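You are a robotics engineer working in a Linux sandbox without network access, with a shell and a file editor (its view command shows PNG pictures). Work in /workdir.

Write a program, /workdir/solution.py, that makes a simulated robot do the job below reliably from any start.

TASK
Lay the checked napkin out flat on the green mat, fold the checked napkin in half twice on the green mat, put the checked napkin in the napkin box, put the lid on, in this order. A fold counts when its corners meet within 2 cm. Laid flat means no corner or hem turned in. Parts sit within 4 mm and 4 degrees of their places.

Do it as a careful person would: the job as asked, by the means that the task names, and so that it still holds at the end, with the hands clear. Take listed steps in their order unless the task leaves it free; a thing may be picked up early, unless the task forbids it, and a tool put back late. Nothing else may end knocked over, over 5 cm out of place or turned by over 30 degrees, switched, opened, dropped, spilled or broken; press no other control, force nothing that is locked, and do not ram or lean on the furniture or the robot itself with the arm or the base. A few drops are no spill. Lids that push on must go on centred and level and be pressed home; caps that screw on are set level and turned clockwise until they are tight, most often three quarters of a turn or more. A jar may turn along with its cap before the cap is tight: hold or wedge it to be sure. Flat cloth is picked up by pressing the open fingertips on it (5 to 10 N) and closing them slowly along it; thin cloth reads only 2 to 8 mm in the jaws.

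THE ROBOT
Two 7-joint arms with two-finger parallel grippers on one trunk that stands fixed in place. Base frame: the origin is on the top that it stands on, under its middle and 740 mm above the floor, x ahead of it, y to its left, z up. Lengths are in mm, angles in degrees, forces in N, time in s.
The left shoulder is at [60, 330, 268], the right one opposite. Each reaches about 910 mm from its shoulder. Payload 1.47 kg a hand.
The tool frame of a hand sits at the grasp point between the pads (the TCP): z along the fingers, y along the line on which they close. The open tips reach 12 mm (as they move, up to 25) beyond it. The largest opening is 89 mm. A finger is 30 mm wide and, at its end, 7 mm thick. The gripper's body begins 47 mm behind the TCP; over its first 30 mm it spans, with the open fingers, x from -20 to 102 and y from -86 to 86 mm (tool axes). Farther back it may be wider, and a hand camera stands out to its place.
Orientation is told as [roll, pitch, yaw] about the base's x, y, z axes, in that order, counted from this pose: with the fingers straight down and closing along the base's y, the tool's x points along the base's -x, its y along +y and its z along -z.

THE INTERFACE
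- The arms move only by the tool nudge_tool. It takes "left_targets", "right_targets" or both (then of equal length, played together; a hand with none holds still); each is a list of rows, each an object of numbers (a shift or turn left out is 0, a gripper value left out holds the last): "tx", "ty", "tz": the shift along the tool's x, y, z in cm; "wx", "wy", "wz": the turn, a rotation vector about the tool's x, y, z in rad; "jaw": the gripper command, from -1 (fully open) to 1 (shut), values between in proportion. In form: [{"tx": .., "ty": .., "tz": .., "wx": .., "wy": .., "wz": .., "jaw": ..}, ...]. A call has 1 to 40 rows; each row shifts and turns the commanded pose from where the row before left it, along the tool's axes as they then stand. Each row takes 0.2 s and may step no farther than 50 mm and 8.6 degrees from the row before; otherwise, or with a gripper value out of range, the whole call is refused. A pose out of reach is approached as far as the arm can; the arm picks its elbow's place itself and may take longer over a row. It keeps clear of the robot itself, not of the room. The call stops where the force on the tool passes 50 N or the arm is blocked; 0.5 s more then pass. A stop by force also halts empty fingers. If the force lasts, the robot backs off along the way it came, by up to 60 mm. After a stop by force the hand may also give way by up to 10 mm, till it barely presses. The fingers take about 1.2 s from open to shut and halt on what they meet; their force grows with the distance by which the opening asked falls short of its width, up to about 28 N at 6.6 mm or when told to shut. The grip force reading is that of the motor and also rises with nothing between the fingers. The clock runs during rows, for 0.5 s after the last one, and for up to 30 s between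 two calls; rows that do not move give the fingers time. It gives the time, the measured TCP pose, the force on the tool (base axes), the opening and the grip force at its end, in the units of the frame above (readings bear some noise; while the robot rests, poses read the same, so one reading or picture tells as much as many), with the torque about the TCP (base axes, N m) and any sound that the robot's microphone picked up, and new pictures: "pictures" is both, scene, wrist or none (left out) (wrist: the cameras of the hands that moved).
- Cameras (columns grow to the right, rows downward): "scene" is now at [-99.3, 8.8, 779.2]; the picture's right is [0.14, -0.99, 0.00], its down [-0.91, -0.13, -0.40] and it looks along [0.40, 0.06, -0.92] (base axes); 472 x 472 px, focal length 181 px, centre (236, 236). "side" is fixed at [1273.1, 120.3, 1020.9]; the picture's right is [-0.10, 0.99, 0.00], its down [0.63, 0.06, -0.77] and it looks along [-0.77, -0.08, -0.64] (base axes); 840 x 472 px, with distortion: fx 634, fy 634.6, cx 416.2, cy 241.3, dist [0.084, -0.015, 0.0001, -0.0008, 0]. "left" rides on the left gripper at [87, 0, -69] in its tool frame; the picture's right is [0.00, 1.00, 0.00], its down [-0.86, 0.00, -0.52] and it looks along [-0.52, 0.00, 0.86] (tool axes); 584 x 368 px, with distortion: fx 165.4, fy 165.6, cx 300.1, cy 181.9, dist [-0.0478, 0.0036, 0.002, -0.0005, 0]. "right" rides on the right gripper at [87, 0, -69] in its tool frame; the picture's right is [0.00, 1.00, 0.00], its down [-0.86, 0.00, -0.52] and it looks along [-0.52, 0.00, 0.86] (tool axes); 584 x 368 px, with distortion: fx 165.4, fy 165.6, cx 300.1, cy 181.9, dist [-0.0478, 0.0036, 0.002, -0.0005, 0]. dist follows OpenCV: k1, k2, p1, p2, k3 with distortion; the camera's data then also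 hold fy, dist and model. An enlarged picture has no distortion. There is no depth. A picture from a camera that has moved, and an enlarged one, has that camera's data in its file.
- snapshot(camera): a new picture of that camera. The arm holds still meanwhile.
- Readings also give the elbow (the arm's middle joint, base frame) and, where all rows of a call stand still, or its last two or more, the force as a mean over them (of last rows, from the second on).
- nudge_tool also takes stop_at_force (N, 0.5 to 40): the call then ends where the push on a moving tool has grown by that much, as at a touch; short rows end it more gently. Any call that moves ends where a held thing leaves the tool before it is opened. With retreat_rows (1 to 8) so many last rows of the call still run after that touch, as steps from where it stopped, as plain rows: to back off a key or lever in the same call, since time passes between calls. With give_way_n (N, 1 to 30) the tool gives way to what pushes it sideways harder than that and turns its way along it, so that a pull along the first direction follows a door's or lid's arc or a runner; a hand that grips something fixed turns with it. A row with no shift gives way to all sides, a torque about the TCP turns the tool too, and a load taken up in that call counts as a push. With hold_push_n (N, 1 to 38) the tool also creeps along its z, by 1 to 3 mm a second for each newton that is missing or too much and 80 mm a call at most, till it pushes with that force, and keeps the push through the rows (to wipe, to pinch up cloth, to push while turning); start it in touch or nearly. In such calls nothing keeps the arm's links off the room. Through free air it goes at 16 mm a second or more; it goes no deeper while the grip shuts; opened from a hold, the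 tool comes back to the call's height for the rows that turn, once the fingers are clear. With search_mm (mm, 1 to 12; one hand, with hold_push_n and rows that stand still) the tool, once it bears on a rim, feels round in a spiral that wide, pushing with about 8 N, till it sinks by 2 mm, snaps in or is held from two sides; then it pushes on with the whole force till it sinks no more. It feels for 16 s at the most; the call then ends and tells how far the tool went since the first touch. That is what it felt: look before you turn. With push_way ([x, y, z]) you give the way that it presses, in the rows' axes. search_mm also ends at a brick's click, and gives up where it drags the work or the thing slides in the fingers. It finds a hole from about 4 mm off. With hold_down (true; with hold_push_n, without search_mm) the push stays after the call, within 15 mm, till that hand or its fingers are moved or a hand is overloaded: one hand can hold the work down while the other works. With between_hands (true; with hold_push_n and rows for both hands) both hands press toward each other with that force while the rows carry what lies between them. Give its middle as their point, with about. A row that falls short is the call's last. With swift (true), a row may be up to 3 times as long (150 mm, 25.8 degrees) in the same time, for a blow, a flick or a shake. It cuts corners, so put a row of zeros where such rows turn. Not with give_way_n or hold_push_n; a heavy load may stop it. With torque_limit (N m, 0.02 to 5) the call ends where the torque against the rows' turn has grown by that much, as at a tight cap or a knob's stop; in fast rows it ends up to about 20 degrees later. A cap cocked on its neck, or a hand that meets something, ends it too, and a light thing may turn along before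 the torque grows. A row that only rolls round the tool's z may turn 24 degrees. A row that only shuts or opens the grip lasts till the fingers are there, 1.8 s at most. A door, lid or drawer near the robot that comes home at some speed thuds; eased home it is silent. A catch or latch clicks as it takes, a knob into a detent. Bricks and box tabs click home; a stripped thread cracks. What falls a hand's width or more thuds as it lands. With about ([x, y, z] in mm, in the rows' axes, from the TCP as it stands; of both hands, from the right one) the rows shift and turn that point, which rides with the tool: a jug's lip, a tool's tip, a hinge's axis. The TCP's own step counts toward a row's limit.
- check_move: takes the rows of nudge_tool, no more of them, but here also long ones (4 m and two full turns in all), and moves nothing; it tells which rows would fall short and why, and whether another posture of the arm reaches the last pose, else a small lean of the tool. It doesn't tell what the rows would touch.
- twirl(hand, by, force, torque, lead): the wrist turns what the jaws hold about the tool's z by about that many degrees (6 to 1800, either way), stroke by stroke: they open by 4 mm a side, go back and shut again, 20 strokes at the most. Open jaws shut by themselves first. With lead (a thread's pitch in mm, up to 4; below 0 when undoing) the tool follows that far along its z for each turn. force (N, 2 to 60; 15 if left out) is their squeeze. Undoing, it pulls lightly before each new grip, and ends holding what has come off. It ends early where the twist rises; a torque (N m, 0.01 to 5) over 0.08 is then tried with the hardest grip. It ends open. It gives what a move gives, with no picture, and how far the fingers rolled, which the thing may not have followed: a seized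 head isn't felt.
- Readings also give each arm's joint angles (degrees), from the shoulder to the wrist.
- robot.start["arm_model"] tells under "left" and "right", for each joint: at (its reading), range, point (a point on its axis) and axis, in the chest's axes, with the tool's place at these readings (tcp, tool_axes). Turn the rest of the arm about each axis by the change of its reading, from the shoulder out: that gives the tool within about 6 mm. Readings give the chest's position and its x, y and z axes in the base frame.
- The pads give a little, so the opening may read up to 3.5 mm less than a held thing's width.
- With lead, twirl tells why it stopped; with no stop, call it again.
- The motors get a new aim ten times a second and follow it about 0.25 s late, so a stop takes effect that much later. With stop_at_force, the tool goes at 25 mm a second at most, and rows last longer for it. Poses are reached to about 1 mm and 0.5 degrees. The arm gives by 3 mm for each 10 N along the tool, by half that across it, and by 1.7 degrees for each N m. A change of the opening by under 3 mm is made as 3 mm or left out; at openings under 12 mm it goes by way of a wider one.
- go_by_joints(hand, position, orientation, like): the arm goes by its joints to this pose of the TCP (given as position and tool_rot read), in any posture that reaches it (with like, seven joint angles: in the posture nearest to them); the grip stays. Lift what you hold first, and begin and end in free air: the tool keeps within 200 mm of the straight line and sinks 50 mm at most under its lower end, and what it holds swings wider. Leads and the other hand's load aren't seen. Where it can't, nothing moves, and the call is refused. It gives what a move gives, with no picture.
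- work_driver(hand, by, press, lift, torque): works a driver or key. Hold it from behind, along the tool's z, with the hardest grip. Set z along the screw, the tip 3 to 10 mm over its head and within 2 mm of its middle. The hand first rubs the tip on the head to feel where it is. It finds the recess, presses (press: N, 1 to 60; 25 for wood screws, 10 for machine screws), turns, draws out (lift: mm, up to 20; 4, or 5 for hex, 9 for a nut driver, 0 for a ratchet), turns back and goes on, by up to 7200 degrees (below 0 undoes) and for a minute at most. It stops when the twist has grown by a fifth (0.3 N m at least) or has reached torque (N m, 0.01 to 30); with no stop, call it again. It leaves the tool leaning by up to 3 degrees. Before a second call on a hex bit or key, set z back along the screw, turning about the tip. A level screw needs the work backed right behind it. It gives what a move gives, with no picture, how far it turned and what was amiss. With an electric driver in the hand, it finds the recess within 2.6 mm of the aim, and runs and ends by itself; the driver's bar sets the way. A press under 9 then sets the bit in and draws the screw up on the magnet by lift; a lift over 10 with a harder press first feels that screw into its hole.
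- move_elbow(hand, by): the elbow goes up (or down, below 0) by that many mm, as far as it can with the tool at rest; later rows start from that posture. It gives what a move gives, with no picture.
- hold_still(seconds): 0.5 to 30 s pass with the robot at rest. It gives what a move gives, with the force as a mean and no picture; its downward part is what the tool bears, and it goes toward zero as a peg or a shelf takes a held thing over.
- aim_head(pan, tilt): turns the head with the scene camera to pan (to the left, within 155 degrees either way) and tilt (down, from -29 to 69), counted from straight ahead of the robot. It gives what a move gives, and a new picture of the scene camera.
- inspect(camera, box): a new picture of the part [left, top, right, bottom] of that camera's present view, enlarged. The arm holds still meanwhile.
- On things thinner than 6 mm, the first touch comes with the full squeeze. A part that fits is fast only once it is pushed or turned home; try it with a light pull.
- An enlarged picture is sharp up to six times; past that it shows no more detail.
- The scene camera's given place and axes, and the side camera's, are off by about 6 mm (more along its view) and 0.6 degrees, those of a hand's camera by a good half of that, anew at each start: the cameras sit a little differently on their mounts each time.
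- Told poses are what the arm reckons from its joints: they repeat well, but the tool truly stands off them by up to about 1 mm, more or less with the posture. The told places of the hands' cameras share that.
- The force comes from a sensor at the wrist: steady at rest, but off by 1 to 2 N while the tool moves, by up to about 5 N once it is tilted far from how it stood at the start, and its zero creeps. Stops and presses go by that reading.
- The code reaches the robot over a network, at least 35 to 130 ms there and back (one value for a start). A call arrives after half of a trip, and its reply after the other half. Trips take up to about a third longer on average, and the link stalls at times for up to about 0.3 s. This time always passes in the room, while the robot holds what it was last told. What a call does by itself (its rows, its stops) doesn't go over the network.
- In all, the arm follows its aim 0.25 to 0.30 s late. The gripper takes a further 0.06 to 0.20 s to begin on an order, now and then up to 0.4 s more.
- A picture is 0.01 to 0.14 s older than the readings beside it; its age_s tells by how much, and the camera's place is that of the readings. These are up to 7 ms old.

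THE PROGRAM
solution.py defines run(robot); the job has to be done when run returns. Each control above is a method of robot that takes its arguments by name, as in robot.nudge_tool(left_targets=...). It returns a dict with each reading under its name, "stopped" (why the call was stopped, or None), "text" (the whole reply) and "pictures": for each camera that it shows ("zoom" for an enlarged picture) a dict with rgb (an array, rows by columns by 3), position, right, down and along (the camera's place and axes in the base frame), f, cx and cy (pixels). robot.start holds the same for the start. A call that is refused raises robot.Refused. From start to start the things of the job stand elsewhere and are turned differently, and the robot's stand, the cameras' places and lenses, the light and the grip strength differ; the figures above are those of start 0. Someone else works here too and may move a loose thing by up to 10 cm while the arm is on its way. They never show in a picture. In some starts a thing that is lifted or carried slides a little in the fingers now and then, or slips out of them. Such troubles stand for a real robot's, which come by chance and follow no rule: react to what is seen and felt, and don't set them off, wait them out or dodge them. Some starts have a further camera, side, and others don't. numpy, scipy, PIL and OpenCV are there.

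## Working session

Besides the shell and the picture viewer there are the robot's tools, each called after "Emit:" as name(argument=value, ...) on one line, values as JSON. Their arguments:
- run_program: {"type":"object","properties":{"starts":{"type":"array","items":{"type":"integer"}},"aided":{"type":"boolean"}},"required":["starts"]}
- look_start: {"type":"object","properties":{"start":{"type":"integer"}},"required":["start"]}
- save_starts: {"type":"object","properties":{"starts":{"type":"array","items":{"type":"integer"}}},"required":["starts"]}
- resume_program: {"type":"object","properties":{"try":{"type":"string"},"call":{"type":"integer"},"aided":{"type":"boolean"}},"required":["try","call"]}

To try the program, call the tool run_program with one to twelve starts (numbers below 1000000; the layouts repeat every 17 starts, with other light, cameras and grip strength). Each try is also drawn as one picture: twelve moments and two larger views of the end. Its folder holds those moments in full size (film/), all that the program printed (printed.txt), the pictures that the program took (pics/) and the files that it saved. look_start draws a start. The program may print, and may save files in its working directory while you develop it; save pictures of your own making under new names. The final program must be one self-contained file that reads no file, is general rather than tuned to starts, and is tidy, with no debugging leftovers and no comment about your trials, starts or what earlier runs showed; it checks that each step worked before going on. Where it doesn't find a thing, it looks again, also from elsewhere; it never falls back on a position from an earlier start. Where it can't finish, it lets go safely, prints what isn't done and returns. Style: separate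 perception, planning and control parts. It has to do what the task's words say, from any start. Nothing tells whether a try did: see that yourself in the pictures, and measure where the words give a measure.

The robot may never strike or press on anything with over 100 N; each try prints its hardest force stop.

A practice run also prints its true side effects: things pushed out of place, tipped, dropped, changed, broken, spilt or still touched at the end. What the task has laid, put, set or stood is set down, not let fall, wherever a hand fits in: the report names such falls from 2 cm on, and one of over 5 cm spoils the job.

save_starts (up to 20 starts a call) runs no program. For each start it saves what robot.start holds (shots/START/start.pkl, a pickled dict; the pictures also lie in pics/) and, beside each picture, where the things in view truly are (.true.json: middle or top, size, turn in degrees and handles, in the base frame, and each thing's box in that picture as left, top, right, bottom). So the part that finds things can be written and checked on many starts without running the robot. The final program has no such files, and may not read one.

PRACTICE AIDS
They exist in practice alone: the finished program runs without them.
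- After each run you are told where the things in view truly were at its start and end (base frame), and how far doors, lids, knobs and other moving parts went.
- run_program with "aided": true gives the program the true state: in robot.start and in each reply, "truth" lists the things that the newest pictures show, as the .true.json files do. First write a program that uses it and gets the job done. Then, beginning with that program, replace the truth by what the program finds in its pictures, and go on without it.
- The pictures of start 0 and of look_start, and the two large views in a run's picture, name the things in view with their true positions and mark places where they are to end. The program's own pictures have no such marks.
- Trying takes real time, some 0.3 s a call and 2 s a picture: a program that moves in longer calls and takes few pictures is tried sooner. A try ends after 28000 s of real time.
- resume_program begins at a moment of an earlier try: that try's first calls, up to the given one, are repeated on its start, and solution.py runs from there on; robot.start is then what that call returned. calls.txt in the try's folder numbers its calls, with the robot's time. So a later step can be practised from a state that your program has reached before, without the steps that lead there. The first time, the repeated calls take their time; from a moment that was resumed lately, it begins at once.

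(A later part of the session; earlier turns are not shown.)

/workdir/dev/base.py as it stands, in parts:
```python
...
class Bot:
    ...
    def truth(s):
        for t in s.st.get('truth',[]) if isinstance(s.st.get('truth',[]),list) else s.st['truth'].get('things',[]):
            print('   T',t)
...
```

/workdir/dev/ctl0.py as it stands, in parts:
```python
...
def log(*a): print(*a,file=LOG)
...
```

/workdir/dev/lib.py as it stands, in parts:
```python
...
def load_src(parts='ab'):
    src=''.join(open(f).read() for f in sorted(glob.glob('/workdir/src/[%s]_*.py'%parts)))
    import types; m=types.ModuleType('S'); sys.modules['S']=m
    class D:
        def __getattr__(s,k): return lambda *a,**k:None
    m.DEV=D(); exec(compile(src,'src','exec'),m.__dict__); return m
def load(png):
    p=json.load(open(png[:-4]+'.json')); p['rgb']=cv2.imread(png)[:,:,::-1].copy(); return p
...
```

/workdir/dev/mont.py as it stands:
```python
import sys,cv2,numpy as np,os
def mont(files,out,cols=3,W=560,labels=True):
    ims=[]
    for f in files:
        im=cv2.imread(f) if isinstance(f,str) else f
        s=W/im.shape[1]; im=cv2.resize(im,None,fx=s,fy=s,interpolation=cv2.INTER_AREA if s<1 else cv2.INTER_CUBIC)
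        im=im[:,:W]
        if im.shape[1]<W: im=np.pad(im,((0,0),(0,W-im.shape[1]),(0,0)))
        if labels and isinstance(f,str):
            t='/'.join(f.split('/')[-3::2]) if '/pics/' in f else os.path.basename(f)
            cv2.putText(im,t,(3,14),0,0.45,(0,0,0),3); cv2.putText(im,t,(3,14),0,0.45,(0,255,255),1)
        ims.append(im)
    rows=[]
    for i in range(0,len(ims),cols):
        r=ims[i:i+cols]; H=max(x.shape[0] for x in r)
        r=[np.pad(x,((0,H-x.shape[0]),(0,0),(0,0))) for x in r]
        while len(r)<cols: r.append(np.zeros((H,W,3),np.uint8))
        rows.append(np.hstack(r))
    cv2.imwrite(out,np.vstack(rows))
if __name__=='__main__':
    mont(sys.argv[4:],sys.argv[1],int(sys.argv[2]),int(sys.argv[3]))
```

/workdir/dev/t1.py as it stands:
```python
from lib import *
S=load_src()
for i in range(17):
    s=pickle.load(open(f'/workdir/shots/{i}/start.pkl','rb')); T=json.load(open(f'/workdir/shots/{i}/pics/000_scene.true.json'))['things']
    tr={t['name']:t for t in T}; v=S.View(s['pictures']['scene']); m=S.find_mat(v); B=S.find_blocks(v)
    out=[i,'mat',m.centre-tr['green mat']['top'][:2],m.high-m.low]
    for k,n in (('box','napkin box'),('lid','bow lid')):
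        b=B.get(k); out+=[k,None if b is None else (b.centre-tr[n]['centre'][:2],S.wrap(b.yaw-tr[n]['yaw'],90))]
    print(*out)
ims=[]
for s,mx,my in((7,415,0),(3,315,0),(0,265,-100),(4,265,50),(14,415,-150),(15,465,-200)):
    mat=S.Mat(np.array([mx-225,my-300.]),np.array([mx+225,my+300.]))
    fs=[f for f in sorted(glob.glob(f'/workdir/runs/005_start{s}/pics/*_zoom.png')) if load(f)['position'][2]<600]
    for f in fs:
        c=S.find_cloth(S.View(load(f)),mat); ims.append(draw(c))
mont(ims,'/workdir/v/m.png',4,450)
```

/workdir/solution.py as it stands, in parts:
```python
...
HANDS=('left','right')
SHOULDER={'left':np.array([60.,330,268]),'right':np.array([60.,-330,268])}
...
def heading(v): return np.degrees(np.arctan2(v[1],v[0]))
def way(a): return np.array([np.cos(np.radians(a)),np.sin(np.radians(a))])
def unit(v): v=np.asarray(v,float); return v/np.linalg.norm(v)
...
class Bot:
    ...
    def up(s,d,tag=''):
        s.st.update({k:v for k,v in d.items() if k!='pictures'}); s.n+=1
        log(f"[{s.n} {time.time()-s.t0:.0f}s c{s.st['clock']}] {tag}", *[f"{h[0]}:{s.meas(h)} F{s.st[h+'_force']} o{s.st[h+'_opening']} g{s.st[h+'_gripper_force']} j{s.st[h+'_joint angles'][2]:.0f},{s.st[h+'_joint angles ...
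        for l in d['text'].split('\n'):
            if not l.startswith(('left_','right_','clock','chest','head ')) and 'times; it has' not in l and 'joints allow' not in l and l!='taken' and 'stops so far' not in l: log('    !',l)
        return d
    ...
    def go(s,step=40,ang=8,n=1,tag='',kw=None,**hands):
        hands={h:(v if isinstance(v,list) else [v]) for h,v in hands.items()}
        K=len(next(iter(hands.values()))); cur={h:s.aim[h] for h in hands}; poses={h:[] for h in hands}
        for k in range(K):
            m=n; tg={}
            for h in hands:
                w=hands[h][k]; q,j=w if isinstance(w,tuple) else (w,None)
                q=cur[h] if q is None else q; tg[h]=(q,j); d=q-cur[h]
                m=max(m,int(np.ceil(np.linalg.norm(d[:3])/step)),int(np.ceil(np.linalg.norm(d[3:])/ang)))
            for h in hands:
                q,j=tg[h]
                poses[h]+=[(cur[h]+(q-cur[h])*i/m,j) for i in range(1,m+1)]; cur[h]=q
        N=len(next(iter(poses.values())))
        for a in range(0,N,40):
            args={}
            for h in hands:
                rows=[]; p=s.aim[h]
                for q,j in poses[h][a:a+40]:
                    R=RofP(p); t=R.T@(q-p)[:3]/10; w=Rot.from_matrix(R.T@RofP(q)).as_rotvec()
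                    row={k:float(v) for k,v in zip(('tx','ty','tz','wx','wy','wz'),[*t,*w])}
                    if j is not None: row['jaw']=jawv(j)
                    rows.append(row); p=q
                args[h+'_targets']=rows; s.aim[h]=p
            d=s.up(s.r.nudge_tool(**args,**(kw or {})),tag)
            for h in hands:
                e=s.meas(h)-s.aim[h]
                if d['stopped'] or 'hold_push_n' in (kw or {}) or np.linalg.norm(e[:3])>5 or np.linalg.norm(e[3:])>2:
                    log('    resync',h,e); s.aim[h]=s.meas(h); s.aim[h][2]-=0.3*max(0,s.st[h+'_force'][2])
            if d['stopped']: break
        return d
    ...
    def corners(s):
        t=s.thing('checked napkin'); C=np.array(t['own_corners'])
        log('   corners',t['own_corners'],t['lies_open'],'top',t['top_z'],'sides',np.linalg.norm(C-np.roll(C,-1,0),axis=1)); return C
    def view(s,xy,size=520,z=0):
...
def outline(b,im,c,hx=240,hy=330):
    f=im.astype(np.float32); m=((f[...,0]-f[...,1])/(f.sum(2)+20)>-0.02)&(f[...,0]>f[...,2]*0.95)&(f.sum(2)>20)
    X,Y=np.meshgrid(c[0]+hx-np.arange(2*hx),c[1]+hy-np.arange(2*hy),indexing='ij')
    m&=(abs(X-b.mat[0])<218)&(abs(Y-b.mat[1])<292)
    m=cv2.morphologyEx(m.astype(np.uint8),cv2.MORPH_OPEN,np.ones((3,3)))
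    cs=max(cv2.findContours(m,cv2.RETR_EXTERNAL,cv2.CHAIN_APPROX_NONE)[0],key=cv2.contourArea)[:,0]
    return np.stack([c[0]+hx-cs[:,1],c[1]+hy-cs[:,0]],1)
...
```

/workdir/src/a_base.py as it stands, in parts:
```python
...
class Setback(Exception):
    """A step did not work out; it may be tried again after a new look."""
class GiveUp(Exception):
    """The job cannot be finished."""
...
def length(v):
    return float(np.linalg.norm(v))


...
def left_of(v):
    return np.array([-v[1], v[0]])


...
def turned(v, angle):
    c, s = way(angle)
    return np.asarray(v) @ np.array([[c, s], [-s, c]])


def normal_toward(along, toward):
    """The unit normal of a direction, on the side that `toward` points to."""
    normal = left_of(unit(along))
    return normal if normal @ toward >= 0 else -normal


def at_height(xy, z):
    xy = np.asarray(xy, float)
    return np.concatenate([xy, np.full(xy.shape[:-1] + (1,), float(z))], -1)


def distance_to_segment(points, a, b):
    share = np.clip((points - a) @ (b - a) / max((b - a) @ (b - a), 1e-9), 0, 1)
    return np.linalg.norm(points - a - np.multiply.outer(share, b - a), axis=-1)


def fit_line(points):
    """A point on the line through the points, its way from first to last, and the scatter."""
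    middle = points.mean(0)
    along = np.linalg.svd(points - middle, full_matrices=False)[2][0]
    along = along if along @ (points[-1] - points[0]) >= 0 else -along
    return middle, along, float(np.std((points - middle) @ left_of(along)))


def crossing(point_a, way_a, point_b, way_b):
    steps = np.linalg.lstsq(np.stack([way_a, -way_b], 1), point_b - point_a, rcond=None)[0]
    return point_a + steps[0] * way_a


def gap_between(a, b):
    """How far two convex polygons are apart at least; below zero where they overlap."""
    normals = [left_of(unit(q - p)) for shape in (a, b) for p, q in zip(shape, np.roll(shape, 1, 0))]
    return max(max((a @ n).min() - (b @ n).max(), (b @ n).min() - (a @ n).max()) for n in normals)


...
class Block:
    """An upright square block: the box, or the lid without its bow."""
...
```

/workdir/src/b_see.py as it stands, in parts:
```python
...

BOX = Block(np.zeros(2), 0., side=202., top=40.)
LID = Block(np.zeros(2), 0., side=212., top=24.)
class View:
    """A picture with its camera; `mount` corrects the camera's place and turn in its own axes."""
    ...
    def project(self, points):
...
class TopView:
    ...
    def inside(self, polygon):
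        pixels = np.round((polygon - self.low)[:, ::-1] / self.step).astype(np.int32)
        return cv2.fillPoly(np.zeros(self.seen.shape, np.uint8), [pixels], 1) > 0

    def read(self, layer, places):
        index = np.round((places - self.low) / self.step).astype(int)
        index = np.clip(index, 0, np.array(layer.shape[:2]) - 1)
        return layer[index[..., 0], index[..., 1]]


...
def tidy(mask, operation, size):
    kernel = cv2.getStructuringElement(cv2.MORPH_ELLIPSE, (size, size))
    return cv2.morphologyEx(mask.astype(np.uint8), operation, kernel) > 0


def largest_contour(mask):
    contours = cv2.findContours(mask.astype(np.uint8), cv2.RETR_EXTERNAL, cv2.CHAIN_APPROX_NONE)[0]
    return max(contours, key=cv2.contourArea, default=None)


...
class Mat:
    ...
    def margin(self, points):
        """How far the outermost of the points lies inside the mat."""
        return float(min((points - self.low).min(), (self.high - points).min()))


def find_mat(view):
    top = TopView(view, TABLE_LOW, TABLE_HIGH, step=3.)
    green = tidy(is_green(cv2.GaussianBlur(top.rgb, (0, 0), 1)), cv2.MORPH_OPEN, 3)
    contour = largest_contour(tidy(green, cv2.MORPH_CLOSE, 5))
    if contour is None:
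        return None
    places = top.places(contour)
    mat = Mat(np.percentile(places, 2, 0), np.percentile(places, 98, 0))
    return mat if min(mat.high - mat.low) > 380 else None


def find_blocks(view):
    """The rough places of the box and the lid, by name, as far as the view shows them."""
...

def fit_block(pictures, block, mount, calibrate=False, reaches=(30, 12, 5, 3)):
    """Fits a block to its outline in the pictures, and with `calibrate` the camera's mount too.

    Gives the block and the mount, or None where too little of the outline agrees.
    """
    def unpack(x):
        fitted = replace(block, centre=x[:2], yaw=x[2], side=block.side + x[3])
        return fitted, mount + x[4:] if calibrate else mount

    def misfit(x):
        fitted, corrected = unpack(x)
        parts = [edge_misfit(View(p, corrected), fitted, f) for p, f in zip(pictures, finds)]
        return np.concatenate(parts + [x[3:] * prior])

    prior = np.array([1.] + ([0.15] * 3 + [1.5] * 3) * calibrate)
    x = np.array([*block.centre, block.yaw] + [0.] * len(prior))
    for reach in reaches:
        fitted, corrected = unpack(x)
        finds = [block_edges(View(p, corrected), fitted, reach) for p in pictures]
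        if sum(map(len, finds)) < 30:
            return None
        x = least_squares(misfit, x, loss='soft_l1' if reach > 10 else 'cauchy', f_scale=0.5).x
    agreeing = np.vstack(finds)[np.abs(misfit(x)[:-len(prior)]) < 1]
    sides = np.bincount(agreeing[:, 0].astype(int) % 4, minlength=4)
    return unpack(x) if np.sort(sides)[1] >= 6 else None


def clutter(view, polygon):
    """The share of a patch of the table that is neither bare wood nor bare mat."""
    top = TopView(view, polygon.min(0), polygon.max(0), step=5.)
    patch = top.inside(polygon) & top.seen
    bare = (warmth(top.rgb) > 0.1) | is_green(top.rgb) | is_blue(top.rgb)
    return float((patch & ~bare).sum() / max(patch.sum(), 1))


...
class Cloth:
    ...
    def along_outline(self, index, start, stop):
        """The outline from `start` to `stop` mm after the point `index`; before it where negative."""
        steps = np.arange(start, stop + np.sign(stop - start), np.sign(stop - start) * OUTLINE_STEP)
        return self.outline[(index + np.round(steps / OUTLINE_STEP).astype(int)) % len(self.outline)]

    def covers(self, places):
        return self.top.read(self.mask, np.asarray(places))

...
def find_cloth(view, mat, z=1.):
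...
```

View /workdir/v/m.png

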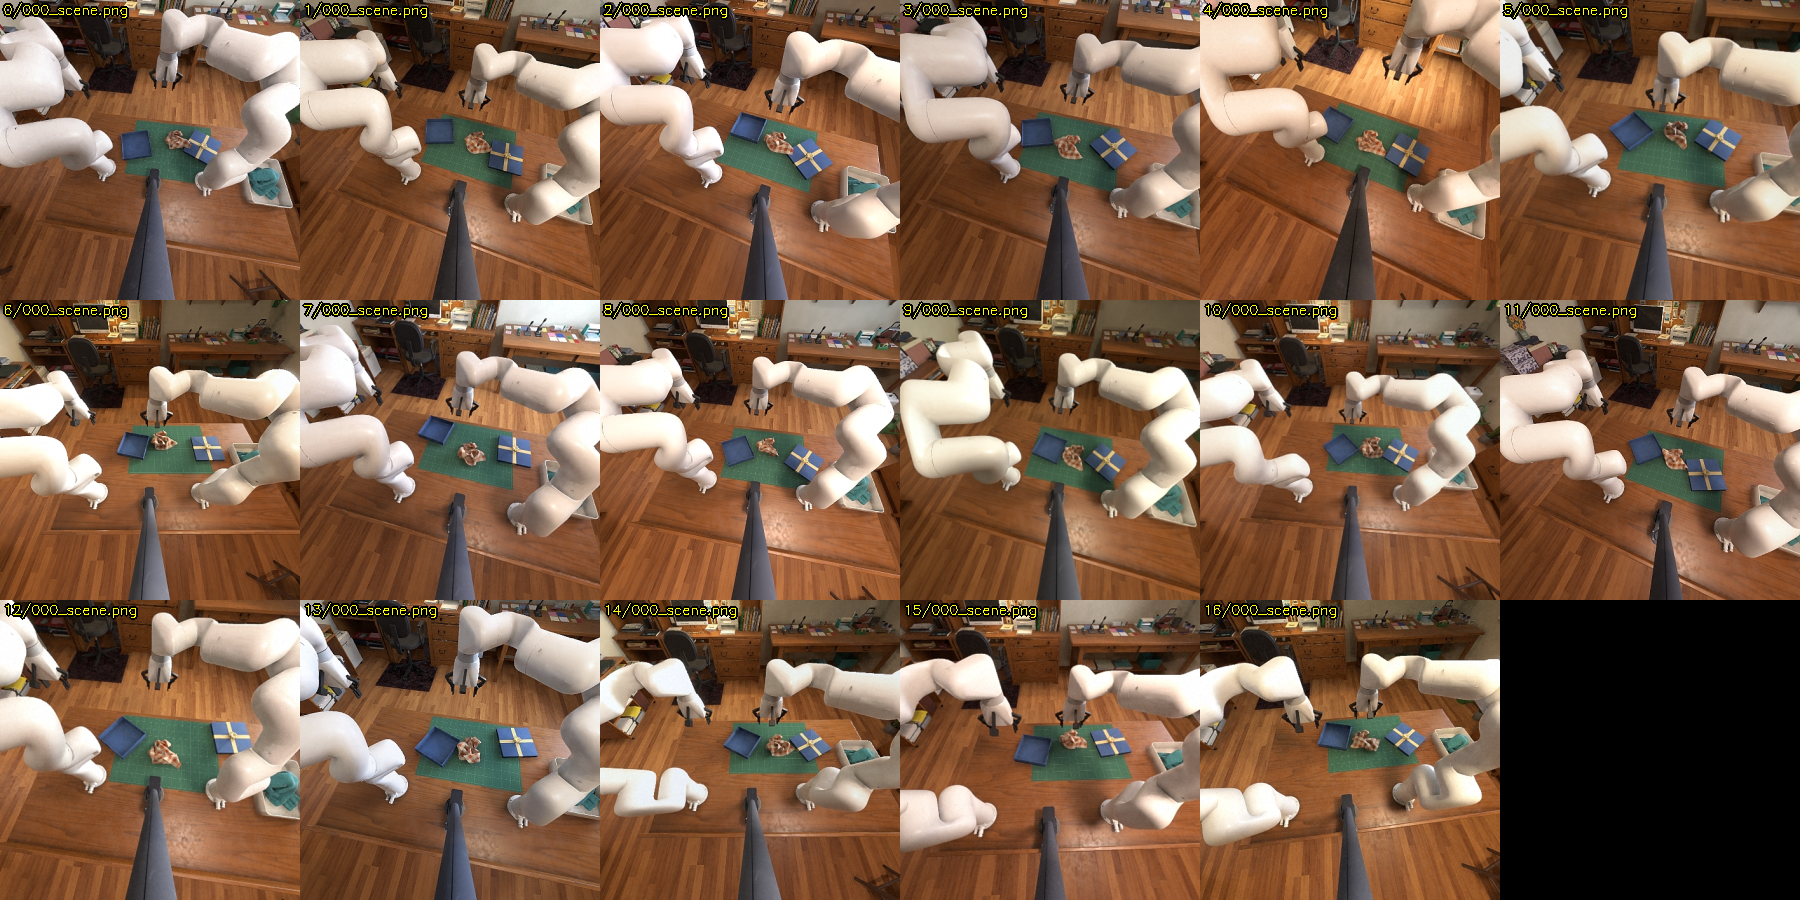

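```bash
cd /workdir; python3 - <<'EOF'
import re
p='src/b_see.py'; s=open(p).read()
s=s.replace("""    contour = largest_contour(tidy(green, cv2.MORPH_CLOSE, 5))
    if contour is None:
        return None
    places = top.places(contour)
    mat = Mat(np.percentile(places, 2, 0), np.percentile(places, 98, 0))
""","""    contour = largest_contour(tidy(green, cv2.MORPH_DILATE, 31))
    if contour is None:
        return None
    places = top.xy[green & top.inside(top.places(contour))]
    mat = Mat(np.percentile(places, 0.2, 0) - top.step, np.percentile(places, 99.8, 0) + top.step)
""")
open(p,'w').write(s)
EOF
cd dev; rm ../v/m.png; time python3 t1.py; sed -n 6,12p ../runs/005_start0/log.txt
```

```text
0 mat [3.5 4. ] [447. 594.] box (array([2., 2.]), 1.0) lid (array([8., 7.]), -3.0)
1 mat [ 2.5 10.5] [441. 591.] box (array([1., 9.]), -1.0) lid (array([-1., 11.]), -1.0)
2 mat [ 1. -2.] [444. 588.] box (array([-6., -1.]), 2.0) lid (array([-3.,  4.]), 3.0)
3 mat [  9. -12.] [450. 600.] box (array([ 5., -8.]), -1.0) lid (array([  7., -10.]), -1.0)
4 mat [ 5. 10.] [444. 588.] box (array([7., 9.]), 1.0) lid (array([ 5., 18.]), -1.0)
5 mat [13.  -2.5] [444. 591.] box (array([ 12., -10.]), 0.0) lid (array([9., 4.]), -1.0)
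6 mat [12.5  3. ] [447. 594.] box (array([14.,  3.]), 0.0) lid (array([ 6., 11.]), -1.0)
7 mat [-1.  -1.5] [444. 591.] box (array([-1., -8.]), -2.0) lid (array([-7.,  3.]), 1.0)
8 mat [-1.5  0.5] [441. 591.] box (array([1., 1.]), 1.0) lid (array([-4.,  6.]), 2.0)
9 mat [-12. -10.] [438. 588.] box (array([-7., -6.]), 0.0) lid (array([-13.,  -2.]), 0.0)
10 mat [-8.5  8.5] [435. 579.] box (array([-3.,  2.]), 2.0) lid (array([-8., 20.]), 0.0)
11 mat [ -3.5 -16.5] [441. 591.] box (array([  2., -17.]), 3.0) lid (array([ -7., -11.]), 0.0)
12 mat [-13.    0.5] [444. 597.] box (array([-12.,  -3.]), 0.0) lid (array([-15.,   8.]), -1.0)
13 mat [5.5 2. ] [453. 600.] box (array([14.,  5.]), 0.0) lid (array([2., 8.]), -2.0)
14 mat [ -7. -12.] [438. 588.] box (array([ -6., -13.]), 0.0) lid (array([-11.,  -1.]), 0.0)
15 mat [-1.5  2. ] [441. 594.] box (array([2., 1.]), 1.0) lid (array([-5.,  9.]), 1.0)
16 mat [-15.  -7.] [438. 588.] box (array([-13., -12.]), -1.0) lid (array([-17.,   3.]), 1.0)
[6 36s c14.8]  l:[ 249.9  429.8  251.  -149.9   -0.2   -0. ] F[-0.1, 0.1, 0.1] o88.8 g0.1 j-11,13 r:[ 391.5 -540.4   49.9 -179.9   -0.     0.2] F[-0.1, 0.4, -0.2] o70.0 g0.1 j-9,-33
[7 39s c16.7]  l:[ 249.9  429.8  251.  -149.9   -0.1    0. ] F[0.0, 0.1, 0.0] o88.8 g0.0 j-11,13 r:[ 391.2 -540.1  250.3 -179.8   -0.1    0.1] F[0.0, 0.2, -0.1] o70.0 g0.0 j-8,-30
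[8 42s c21.1]  l:[ 349.1  185.9   63.1 -253.6    0.3    0.6] F[-0.1, 0.2, 0.1] o24.4 g0.1 j-7,-46 r:[ 391.  -540.7  250.2 -179.9   -0.     0.2] F[0.1, 0.0, -0.6] o70.0 g0.2 j-8,-30
    ! stops so far: 1, the hardest at 50 N
    ! stopped in row 18 (left hand): the force on the tool passed its limit at 50 N (the readings are from after the stop); the commanded pose is now the measured one
    resync left [ 0.9 -1.2 25.1 -0.6  0.3  0.6]
[9 44s c22.5]  l:[ 349.1  185.9   63.2 -253.5    0.3    0.6] F[-0.2, 0.1, 0.0] o0.0 g20.9 j-7,-46 r:[ 391.1 -540.5  250.2 -179.9   -0.     0.2] F[0.1, -0.1, -0.6] o70.0 g0.1 j-8,-30
real	0m6.814s
user	0m6.566s
sys	0m0.360s
```

View /workdir/v/m.png

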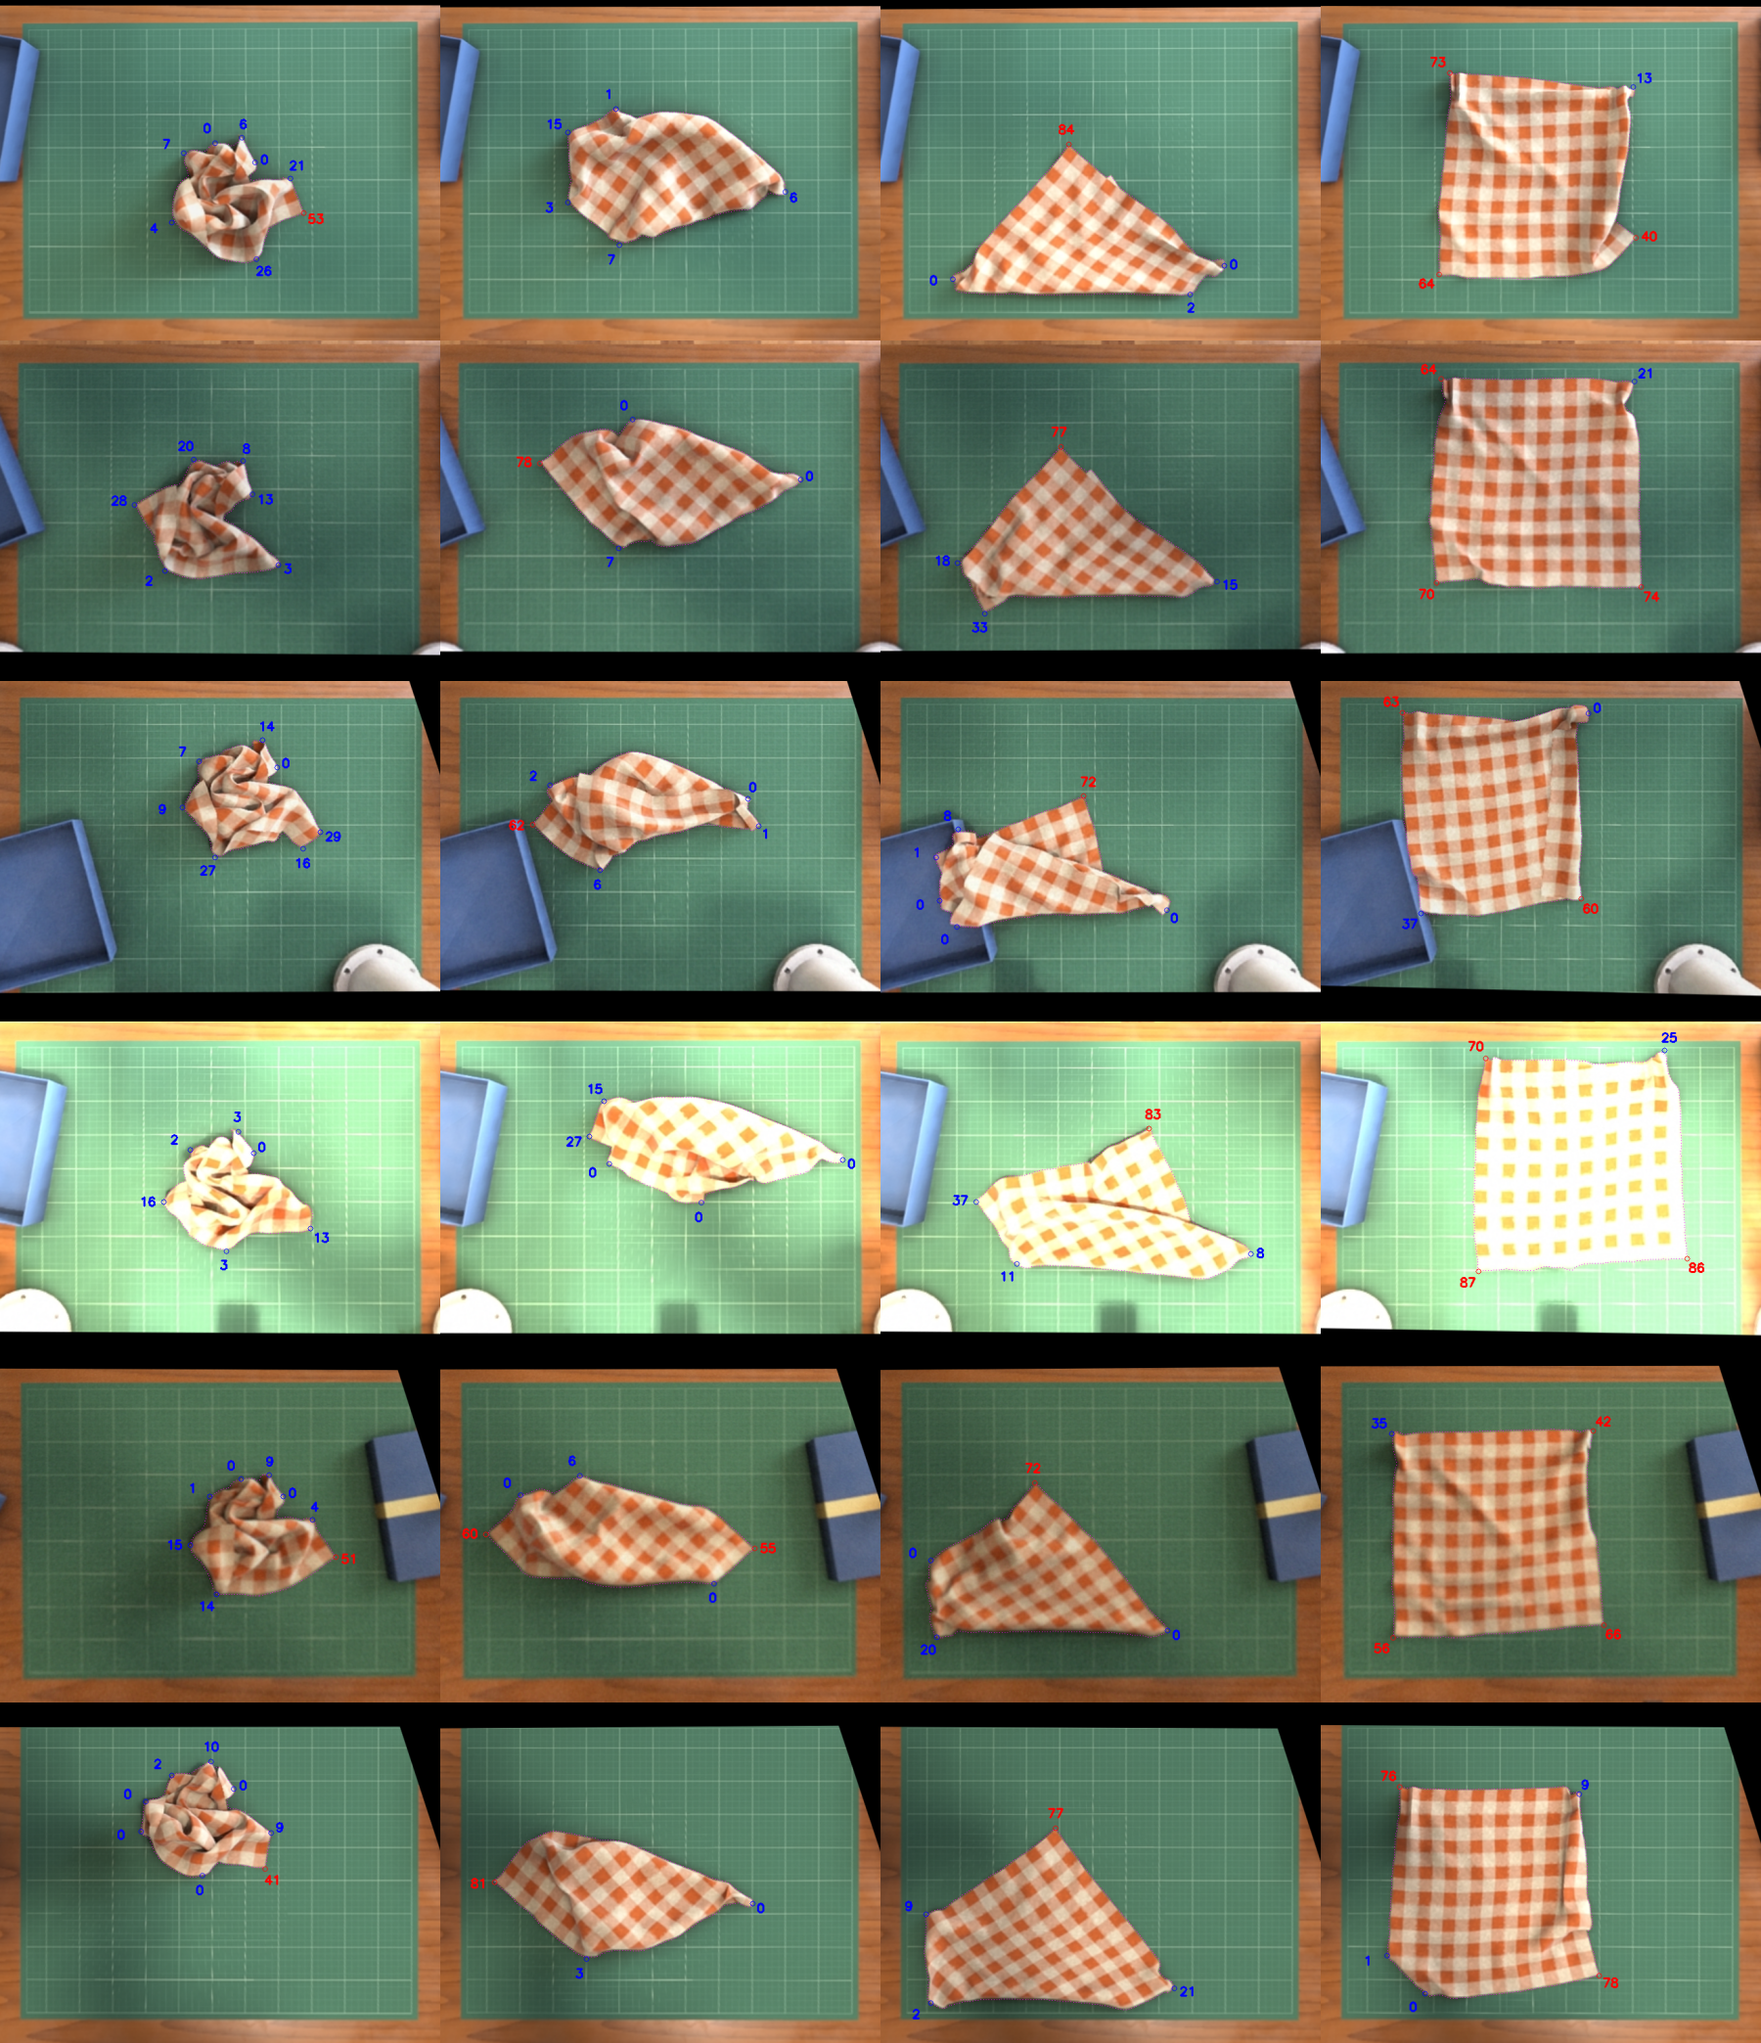

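```bash
cd /workdir/dev; cat > t2.py <<'EOF'
from lib import *
S=load_src()
ims=[]
for s,mx,my in((7,415,0),(3,315,0),(0,265,-100),(4,265,50),(14,415,-150),(15,465,-200)):
    mat=S.Mat(np.array([mx-225,my-300.]),np.array([mx+225,my+300.]))
    f=[f for f in sorted(glob.glob(f'/workdir/runs/005_start{s}/pics/*_zoom.png')) if load(f)['position'][2]<600][-1]
    c=S.find_cloth(S.View(load(f)),mat); m=S.tidy(c.mask,cv2.MORPH_ERODE,21)
    sh=np.log(c.top.rgb[...,1:].sum(-1)+20); w=cv2.GaussianBlur(m.astype(np.float32),(0,0),8)*m
    g=(sh-np.average(sh,weights=w))*w; N=2048
    F=np.abs(np.fft.fftshift(np.fft.fft2(g,(N,N)))); k=np.arange(N)-N//2; KX,KY=np.meshgrid(k,k,indexing='ij'); R=np.hypot(KX,KY)
    out=[]
    for sel in (abs(KX)>abs(KY),abs(KX)<abs(KY)):
        G=F*((R>N/55)&(R<N/28)&sel); i=np.unravel_index(G.argmax(),G.shape); nb=(np.hypot(KX-KX[i],KY-KY[i])<3)*F**4
        out.append(N/np.hypot((KX*nb).sum()/nb.sum(),(KY*nb).sum()/nb.sum()))
    print(s,np.round(np.array(out),2).tolist(),np.array(out)*8,c.area**.5)
EOF
python3 t2.py
```

```text
7 [37.89, 37.9] [303.1 303.2] 284.0193655369295
3 [38.54, 38.56] [308.3 308.5] 307.98214233945447
0 [38.0, 38.46] [304.  307.7] 276.56644771193777
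4 [38.62, 38.05] [309.  304.4] 307.4475565035442
14 [37.25, 37.88] [298.  303.1] 303.349633261687
15 [38.03, 37.26] [304.3 298.1] 296.8450774393943
```

```bash
cd /workdir; cat >> src/b_see.py <<'EOF'


def outer_square(cloth):
    """The corners, anticlockwise, of the four straight lines that the outline mostly runs along."""
    rough = cv2.boxPoints(cv2.minAreaRect(cloth.outline.astype(np.float32))).astype(float)
    if left_of(rough[1] - rough[0]) @ (rough[2] - rough[1]) < 0:
        rough = rough[::-1]
    sides = list(zip(rough, np.roll(rough, -1, 0)))
    nearest = np.argmin([distance_to_segment(cloth.outline, a, b) for a, b in sides], 0)
    lines = []
    for k, (a, b) in enumerate(sides):
        points = cloth.outline[nearest == k]
        if len(points) < 10:
            return rough
        line = cv2.fitLine(points.astype(np.float32), cv2.DIST_HUBER, 0, 0.01, 0.01)[:, 0].astype(float)
        lines.append((line[2:], line[:2]))
    return np.array([crossing(*lines[k - 1], *lines[k]) for k in range(4)])


def side_lengths(corners):
    return np.linalg.norm(np.roll(corners, -1, 0) - corners, axis=1)


def flaws(cloth, corners):
    """How far the outline strays from a quadrangle, and how far short it falls of its corners."""
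    to_sides = [distance_to_segment(cloth.outline, a, b) for a, b in zip(corners, np.roll(corners, -1, 0))]
    to_corners = np.linalg.norm(cloth.outline[:, None] - corners, axis=-1)
    return float(np.min(to_sides, 0).max()), float(to_corners.min(0).max())


def flat_corners(cloth):
    """The napkin's corners if it lies flat with no corner or hem turned in, else None."""
    corners = outer_square(cloth)
    stray, short = flaws(cloth, corners)
    skew = abs(length(corners[0] - corners[2]) - length(corners[1] - corners[3]))
    DEV.note('flat?', side_lengths(corners), 'stray', stray, 'short', short, 'skew', skew, 'area', cloth.area ** .5)
    if side_lengths(corners).min() > NAPKIN - 12 and stray < 8 and short < 10 and skew < 22:
        return corners
    return None


def corner_near(cloth, place, inward_a, inward_b):
    """The corner of the outline near a place, where its two edges run roughly along the given ways."""
    near = cloth.outline[np.linalg.norm(cloth.outline - place, axis=1) < 70]
    if len(near) < 20:
        return None
    tip = near[np.argmin(near @ (inward_a + inward_b))]
    lines = []
    for along, across in ((inward_a, inward_b), (inward_b, inward_a)):
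        run, off = (cloth.outline - tip) @ along, (cloth.outline - tip) @ across
        points = cloth.outline[(run > 10) & (run < 55) & (np.abs(off) < 0.5 * run + 8)]
        if len(points) < 10:
            return None
        lines += fit_line(points)[:2]
    return crossing(*lines)
EOF
sed -i 's/^BOX = Block/NAPKIN = 308.\nBOX = Block/' src/b_see.py
cat > src/c_plan.py <<'EOF'


# ======================================================================================
# Planning
# ======================================================================================
# A pose is [x, y, z, yaw, lean about x, lean about y] of a TCP. Its yaw is not wrapped, so
# that it also tells how far the wrist is wound. A stance is a dict of poses by hand.

TIP = 24.5             # how far nearly shut fingertips reach beyond the TCP
FREE_HEIGHT = 110.     # a TCP this high clears everything on the table
INSET = 17.            # from a side hem to the middle of a finger
DEEP = 39.             # from the held hem to the middle of a pinch
REST = {'left': np.array([300., 480., 260., -180., 0., 0.]),
        'right': np.array([300., -480., 260., -180., 0., 0.])}


def pose_at(xy, z, yaw, lean=(0., 0.)):
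    return np.array([xy[0], xy[1], z, yaw, lean[0], lean[1]], float)


def tip_pose(xy, height, yaw, lean=(0., 0.)):
    """The pose that puts the fingertips at a place; the hand leans along `lean` by its length."""
    lean = np.asarray(lean, float)
    return pose_at(xy + TIP * np.radians(lean), height + TIP, yaw, left_of(lean))


def shifted(pose, xy=(0., 0.), z=0.):
    return pose + np.array([xy[0], xy[1], z, 0, 0, 0])


def raised(pose, z=FREE_HEIGHT):
    return shifted(pose, z=max(z - pose[2], 0))


def tool_axes(pose):
    turn = Rotation.from_rotvec([*pose[4:], 0], degrees=True) * Rotation.from_euler('z', pose[3], degrees=True)
    return turn.as_matrix() @ np.diag([-1., 1., -1.])


def easy_yaw(hand, xy):
    """The yaw at which the wrist is in the middle of its range."""
    return heading(np.asarray(xy[:2]) - SHOULDER[hand]) - 180


def yaws_closing_along(hand, xy, direction):
    yaw = easy_yaw(hand, xy)
    yaw += wrap(heading(direction) - 90 - yaw, 180)
    return [yaw, yaw - 180, yaw + 180]


def wrist_of(pose):
    return pose[:3] + 282 * np.array([np.radians(pose[5]), -np.radians(pose[4]), 1])


def arm_slack(hand, pose):
    """How far a pose is from the arm's limits of reach and wrist turn; below zero beyond them."""
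    reach = 720 - length(wrist_of(pose) - [*SHOULDER[hand], 268])
    from_base = length(pose[:2] - SHOULDER[hand]) - 200
    twist = 152 - abs(pose[3] - easy_yaw(hand, pose))
    return min(reach, from_base, twist, pose[0] - 90)


def forearm_points(hand, pose):
    shoulder, wrist = np.array([*SHOULDER[hand], 268]), wrist_of(pose)
    span, along = min(length(wrist - shoulder), 728), unit(wrist - shoulder)
    ahead = (298 ** 2 + span ** 2 - 431 ** 2) / (2 * span)
    elbow = shoulder + ahead * along + np.sqrt(max(298 ** 2 - ahead ** 2, 0)) * unit(UP - along[2] * along)
    return np.vstack([np.linspace(elbow, wrist, 10), np.linspace(wrist, pose[:3], 6)[1:-1]])


def hand_footprint(pose):
    return pose[:2] + turned(np.array([[45., 90.], [-125., 90.], [-125., -90.], [45., -90.]]), pose[3])


def pair_slack(stance):
    """How much room the two arms and hands leave each other."""
    left, right = (forearm_points(hand, stance[hand]) for hand in HANDS)
    arms = np.linalg.norm(left[:, None] - right, axis=-1).min() - 105
    if length(stance['left'][:2] - stance['right'][:2]) > 400:
        return arms
    return min(arms, gap_between(*(hand_footprint(stance[hand]) for hand in HANDS)) - 10)


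def slack(stances):
    """The least room along a list of stances."""
    least = np.inf
    for stance in stances:
        least = min([least] + [arm_slack(hand, pose) for hand, pose in stance.items()])
        if len(stance) == 2 and least >= 0:
            least = min(least, pair_slack(stance))
        if least < 0:
            break
    return least


def plan_travel(now, goal):
    """Stances that take both hands through free air to a goal without meeting."""
    start, end = ({hand: raised(stance[hand]) for hand in HANDS} for stance in (now, goal))
    detours = ([[]] + [[{**start, hand: end[hand]}] for hand in HANDS]
               + [[{**end, hand: REST[hand]}] for hand in HANDS] + [[REST]])
    for detour in detours:
        stops = [start, *detour, end]
        between = [{hand: a[hand] + share * (b[hand] - a[hand]) for hand in HANDS}
                   for a, b in zip(stops, stops[1:]) for share in np.linspace(0.1, 1, 10)]
        if min(map(pair_slack, between)) >= min(0, pair_slack(start)):
            break
    return stops + [goal]


def work_centre(mat):
    """The place on the mat where both hands work best."""
    return np.clip([390., 0.], mat.centre - [45, 80], mat.centre + [45, 80])


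def survey_pose(centre):
    return pose_at(centre - [70, 0], 370, -180, (0, -12))


# ----- box and lid --------------------------------------------------------------------

def base_footprints():
    return [shoulder + 75 * np.array([way(a) for a in range(0, 360, 30)]) for shoulder in SHOULDER.values()]


def plan_route(block, goal, obstacles, mat):
    """Places that lead a block to its goal past the obstacles, the goal last; None if there is no way."""
    obstacles = obstacles + base_footprints()
    allowed = [min(8, gap_between(block.corners(), o) - 2, gap_between(goal.corners(), o) - 2) for o in obstacles]
    middle = (block.centre + goal.centre) / 2
    detours = [[]] + [[replace(block, centre=middle + [dx, dy], yaw=yaw)]
                      for dx, dy in sorted(itertools.product(range(-180, 181, 60), repeat=2), key=length)
                      for yaw in (goal.yaw, block.yaw) if mat.low[0] < middle[0] + dx < mat.high[0] - 60]
    for detour in detours:
        stops = [block, *detour, goal]
        places = [replace(block, centre=a.centre + share * (b.centre - a.centre), yaw=a.yaw + share * (b.yaw - a.yaw))
                  for a, b in zip(stops, stops[1:]) for share in np.linspace(0, 1, 9)[1:]]
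        if all(gap_between(place.corners(), o) >= least for place in places for o, least in zip(obstacles, allowed)):
            return places
    return None


def riding_pose(pose, block, place):
    """Where a hand that holds a block goes when the block goes to another place."""
    turn = place.yaw - block.yaw
    return pose_at(place.centre + turned(pose[:2] - block.centre, turn), pose[2], pose[3] + turn)


def grips_on(name, block, hand):
    """The poses in which a hand can take the box by a wall or the lid by its bow."""
    for k in range(4):
        outward = way(block.yaw + 90 * k)
        xy = block.centre + (name == 'box') * outward * (BOX.side / 2 - 1.5)
        for yaw in yaws_closing_along(hand, xy, outward):
            yield pose_at(xy, 40 if name == 'box' else LID.top + 25, yaw)


def plan_carry(name, block, route, hand, cloth=None):
    """The poses of a hand that carries a block along a route, the grip first; None if it cannot."""
    def worth(poses):
        room = min(slack([{hand: pose} for pose in poses + [raised(poses[0]), raised(poses[-1])]]), 60)
        if cloth is not None and room > 0 and name == 'box':
            room *= np.clip(np.linalg.norm(cloth.outline - poses[0][:2], axis=1).min() / 60, 0.01, 1)
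        return room

    best = max(([grip] + [riding_pose(grip, block, place) for place in route]
                for grip in grips_on(name, block, hand)), key=worth)
    return best if worth(best) > 0 else None


def parking_places(name, block, mat):
    """Places beside the work for the box or the lid, the nearest first."""
    side = 1 if name == 'box' else -1
    y = work_centre(mat)[1] + side * 385
    y = max(y, block.centre[1]) if side > 0 else min(y, block.centre[1])
    places = [replace(block, centre=np.array([x, y]), yaw=block.yaw - wrap(block.yaw, 90))
              for x in np.arange(mat.high[0] - 100, mat.low[0] + 100, -25)]
    places = [p for p in places if min(gap_between(p.corners(), base) for base in base_footprints()) > 70]
    return sorted(places, key=lambda place: length(place.centre - block.centre))


# ----- napkin -------------------------------------------------------------------------

@dataclass
class Hold:
    """Two places on the napkin for the two hands, and the way from them into the cloth."""
    first: np.ndarray
    second: np.ndarray
    inward: np.ndarray
    span: float = None       # the length of cloth between them, where it is known


@dataclass
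class Pair:
    """The two hands side by side on one edge of the napkin, as they took hold of it."""
    places: dict
    yaws: dict
    inward: np.ndarray

    @property
    def middle(self):
        return (self.places['left'] + self.places['right']) / 2

    @property
    def gap(self):
        return length(self.places['left'] - self.places['right'])

    def stance(self, middle, height, turn=0., gap=None, lean=0.):
        half = turned(unit(self.places['left'] - self.middle), turn) * (gap or self.gap) / 2
        return {hand: tip_pose(middle + sign * half, height, self.yaws[hand] + turn, turned(self.inward, turn) * lean)
                for hand, sign in zip(HANDS, (1, -1))}

    def lift(self, middle, height, turn):
        """Stances that lift the napkin and bring it, turned, over another place."""
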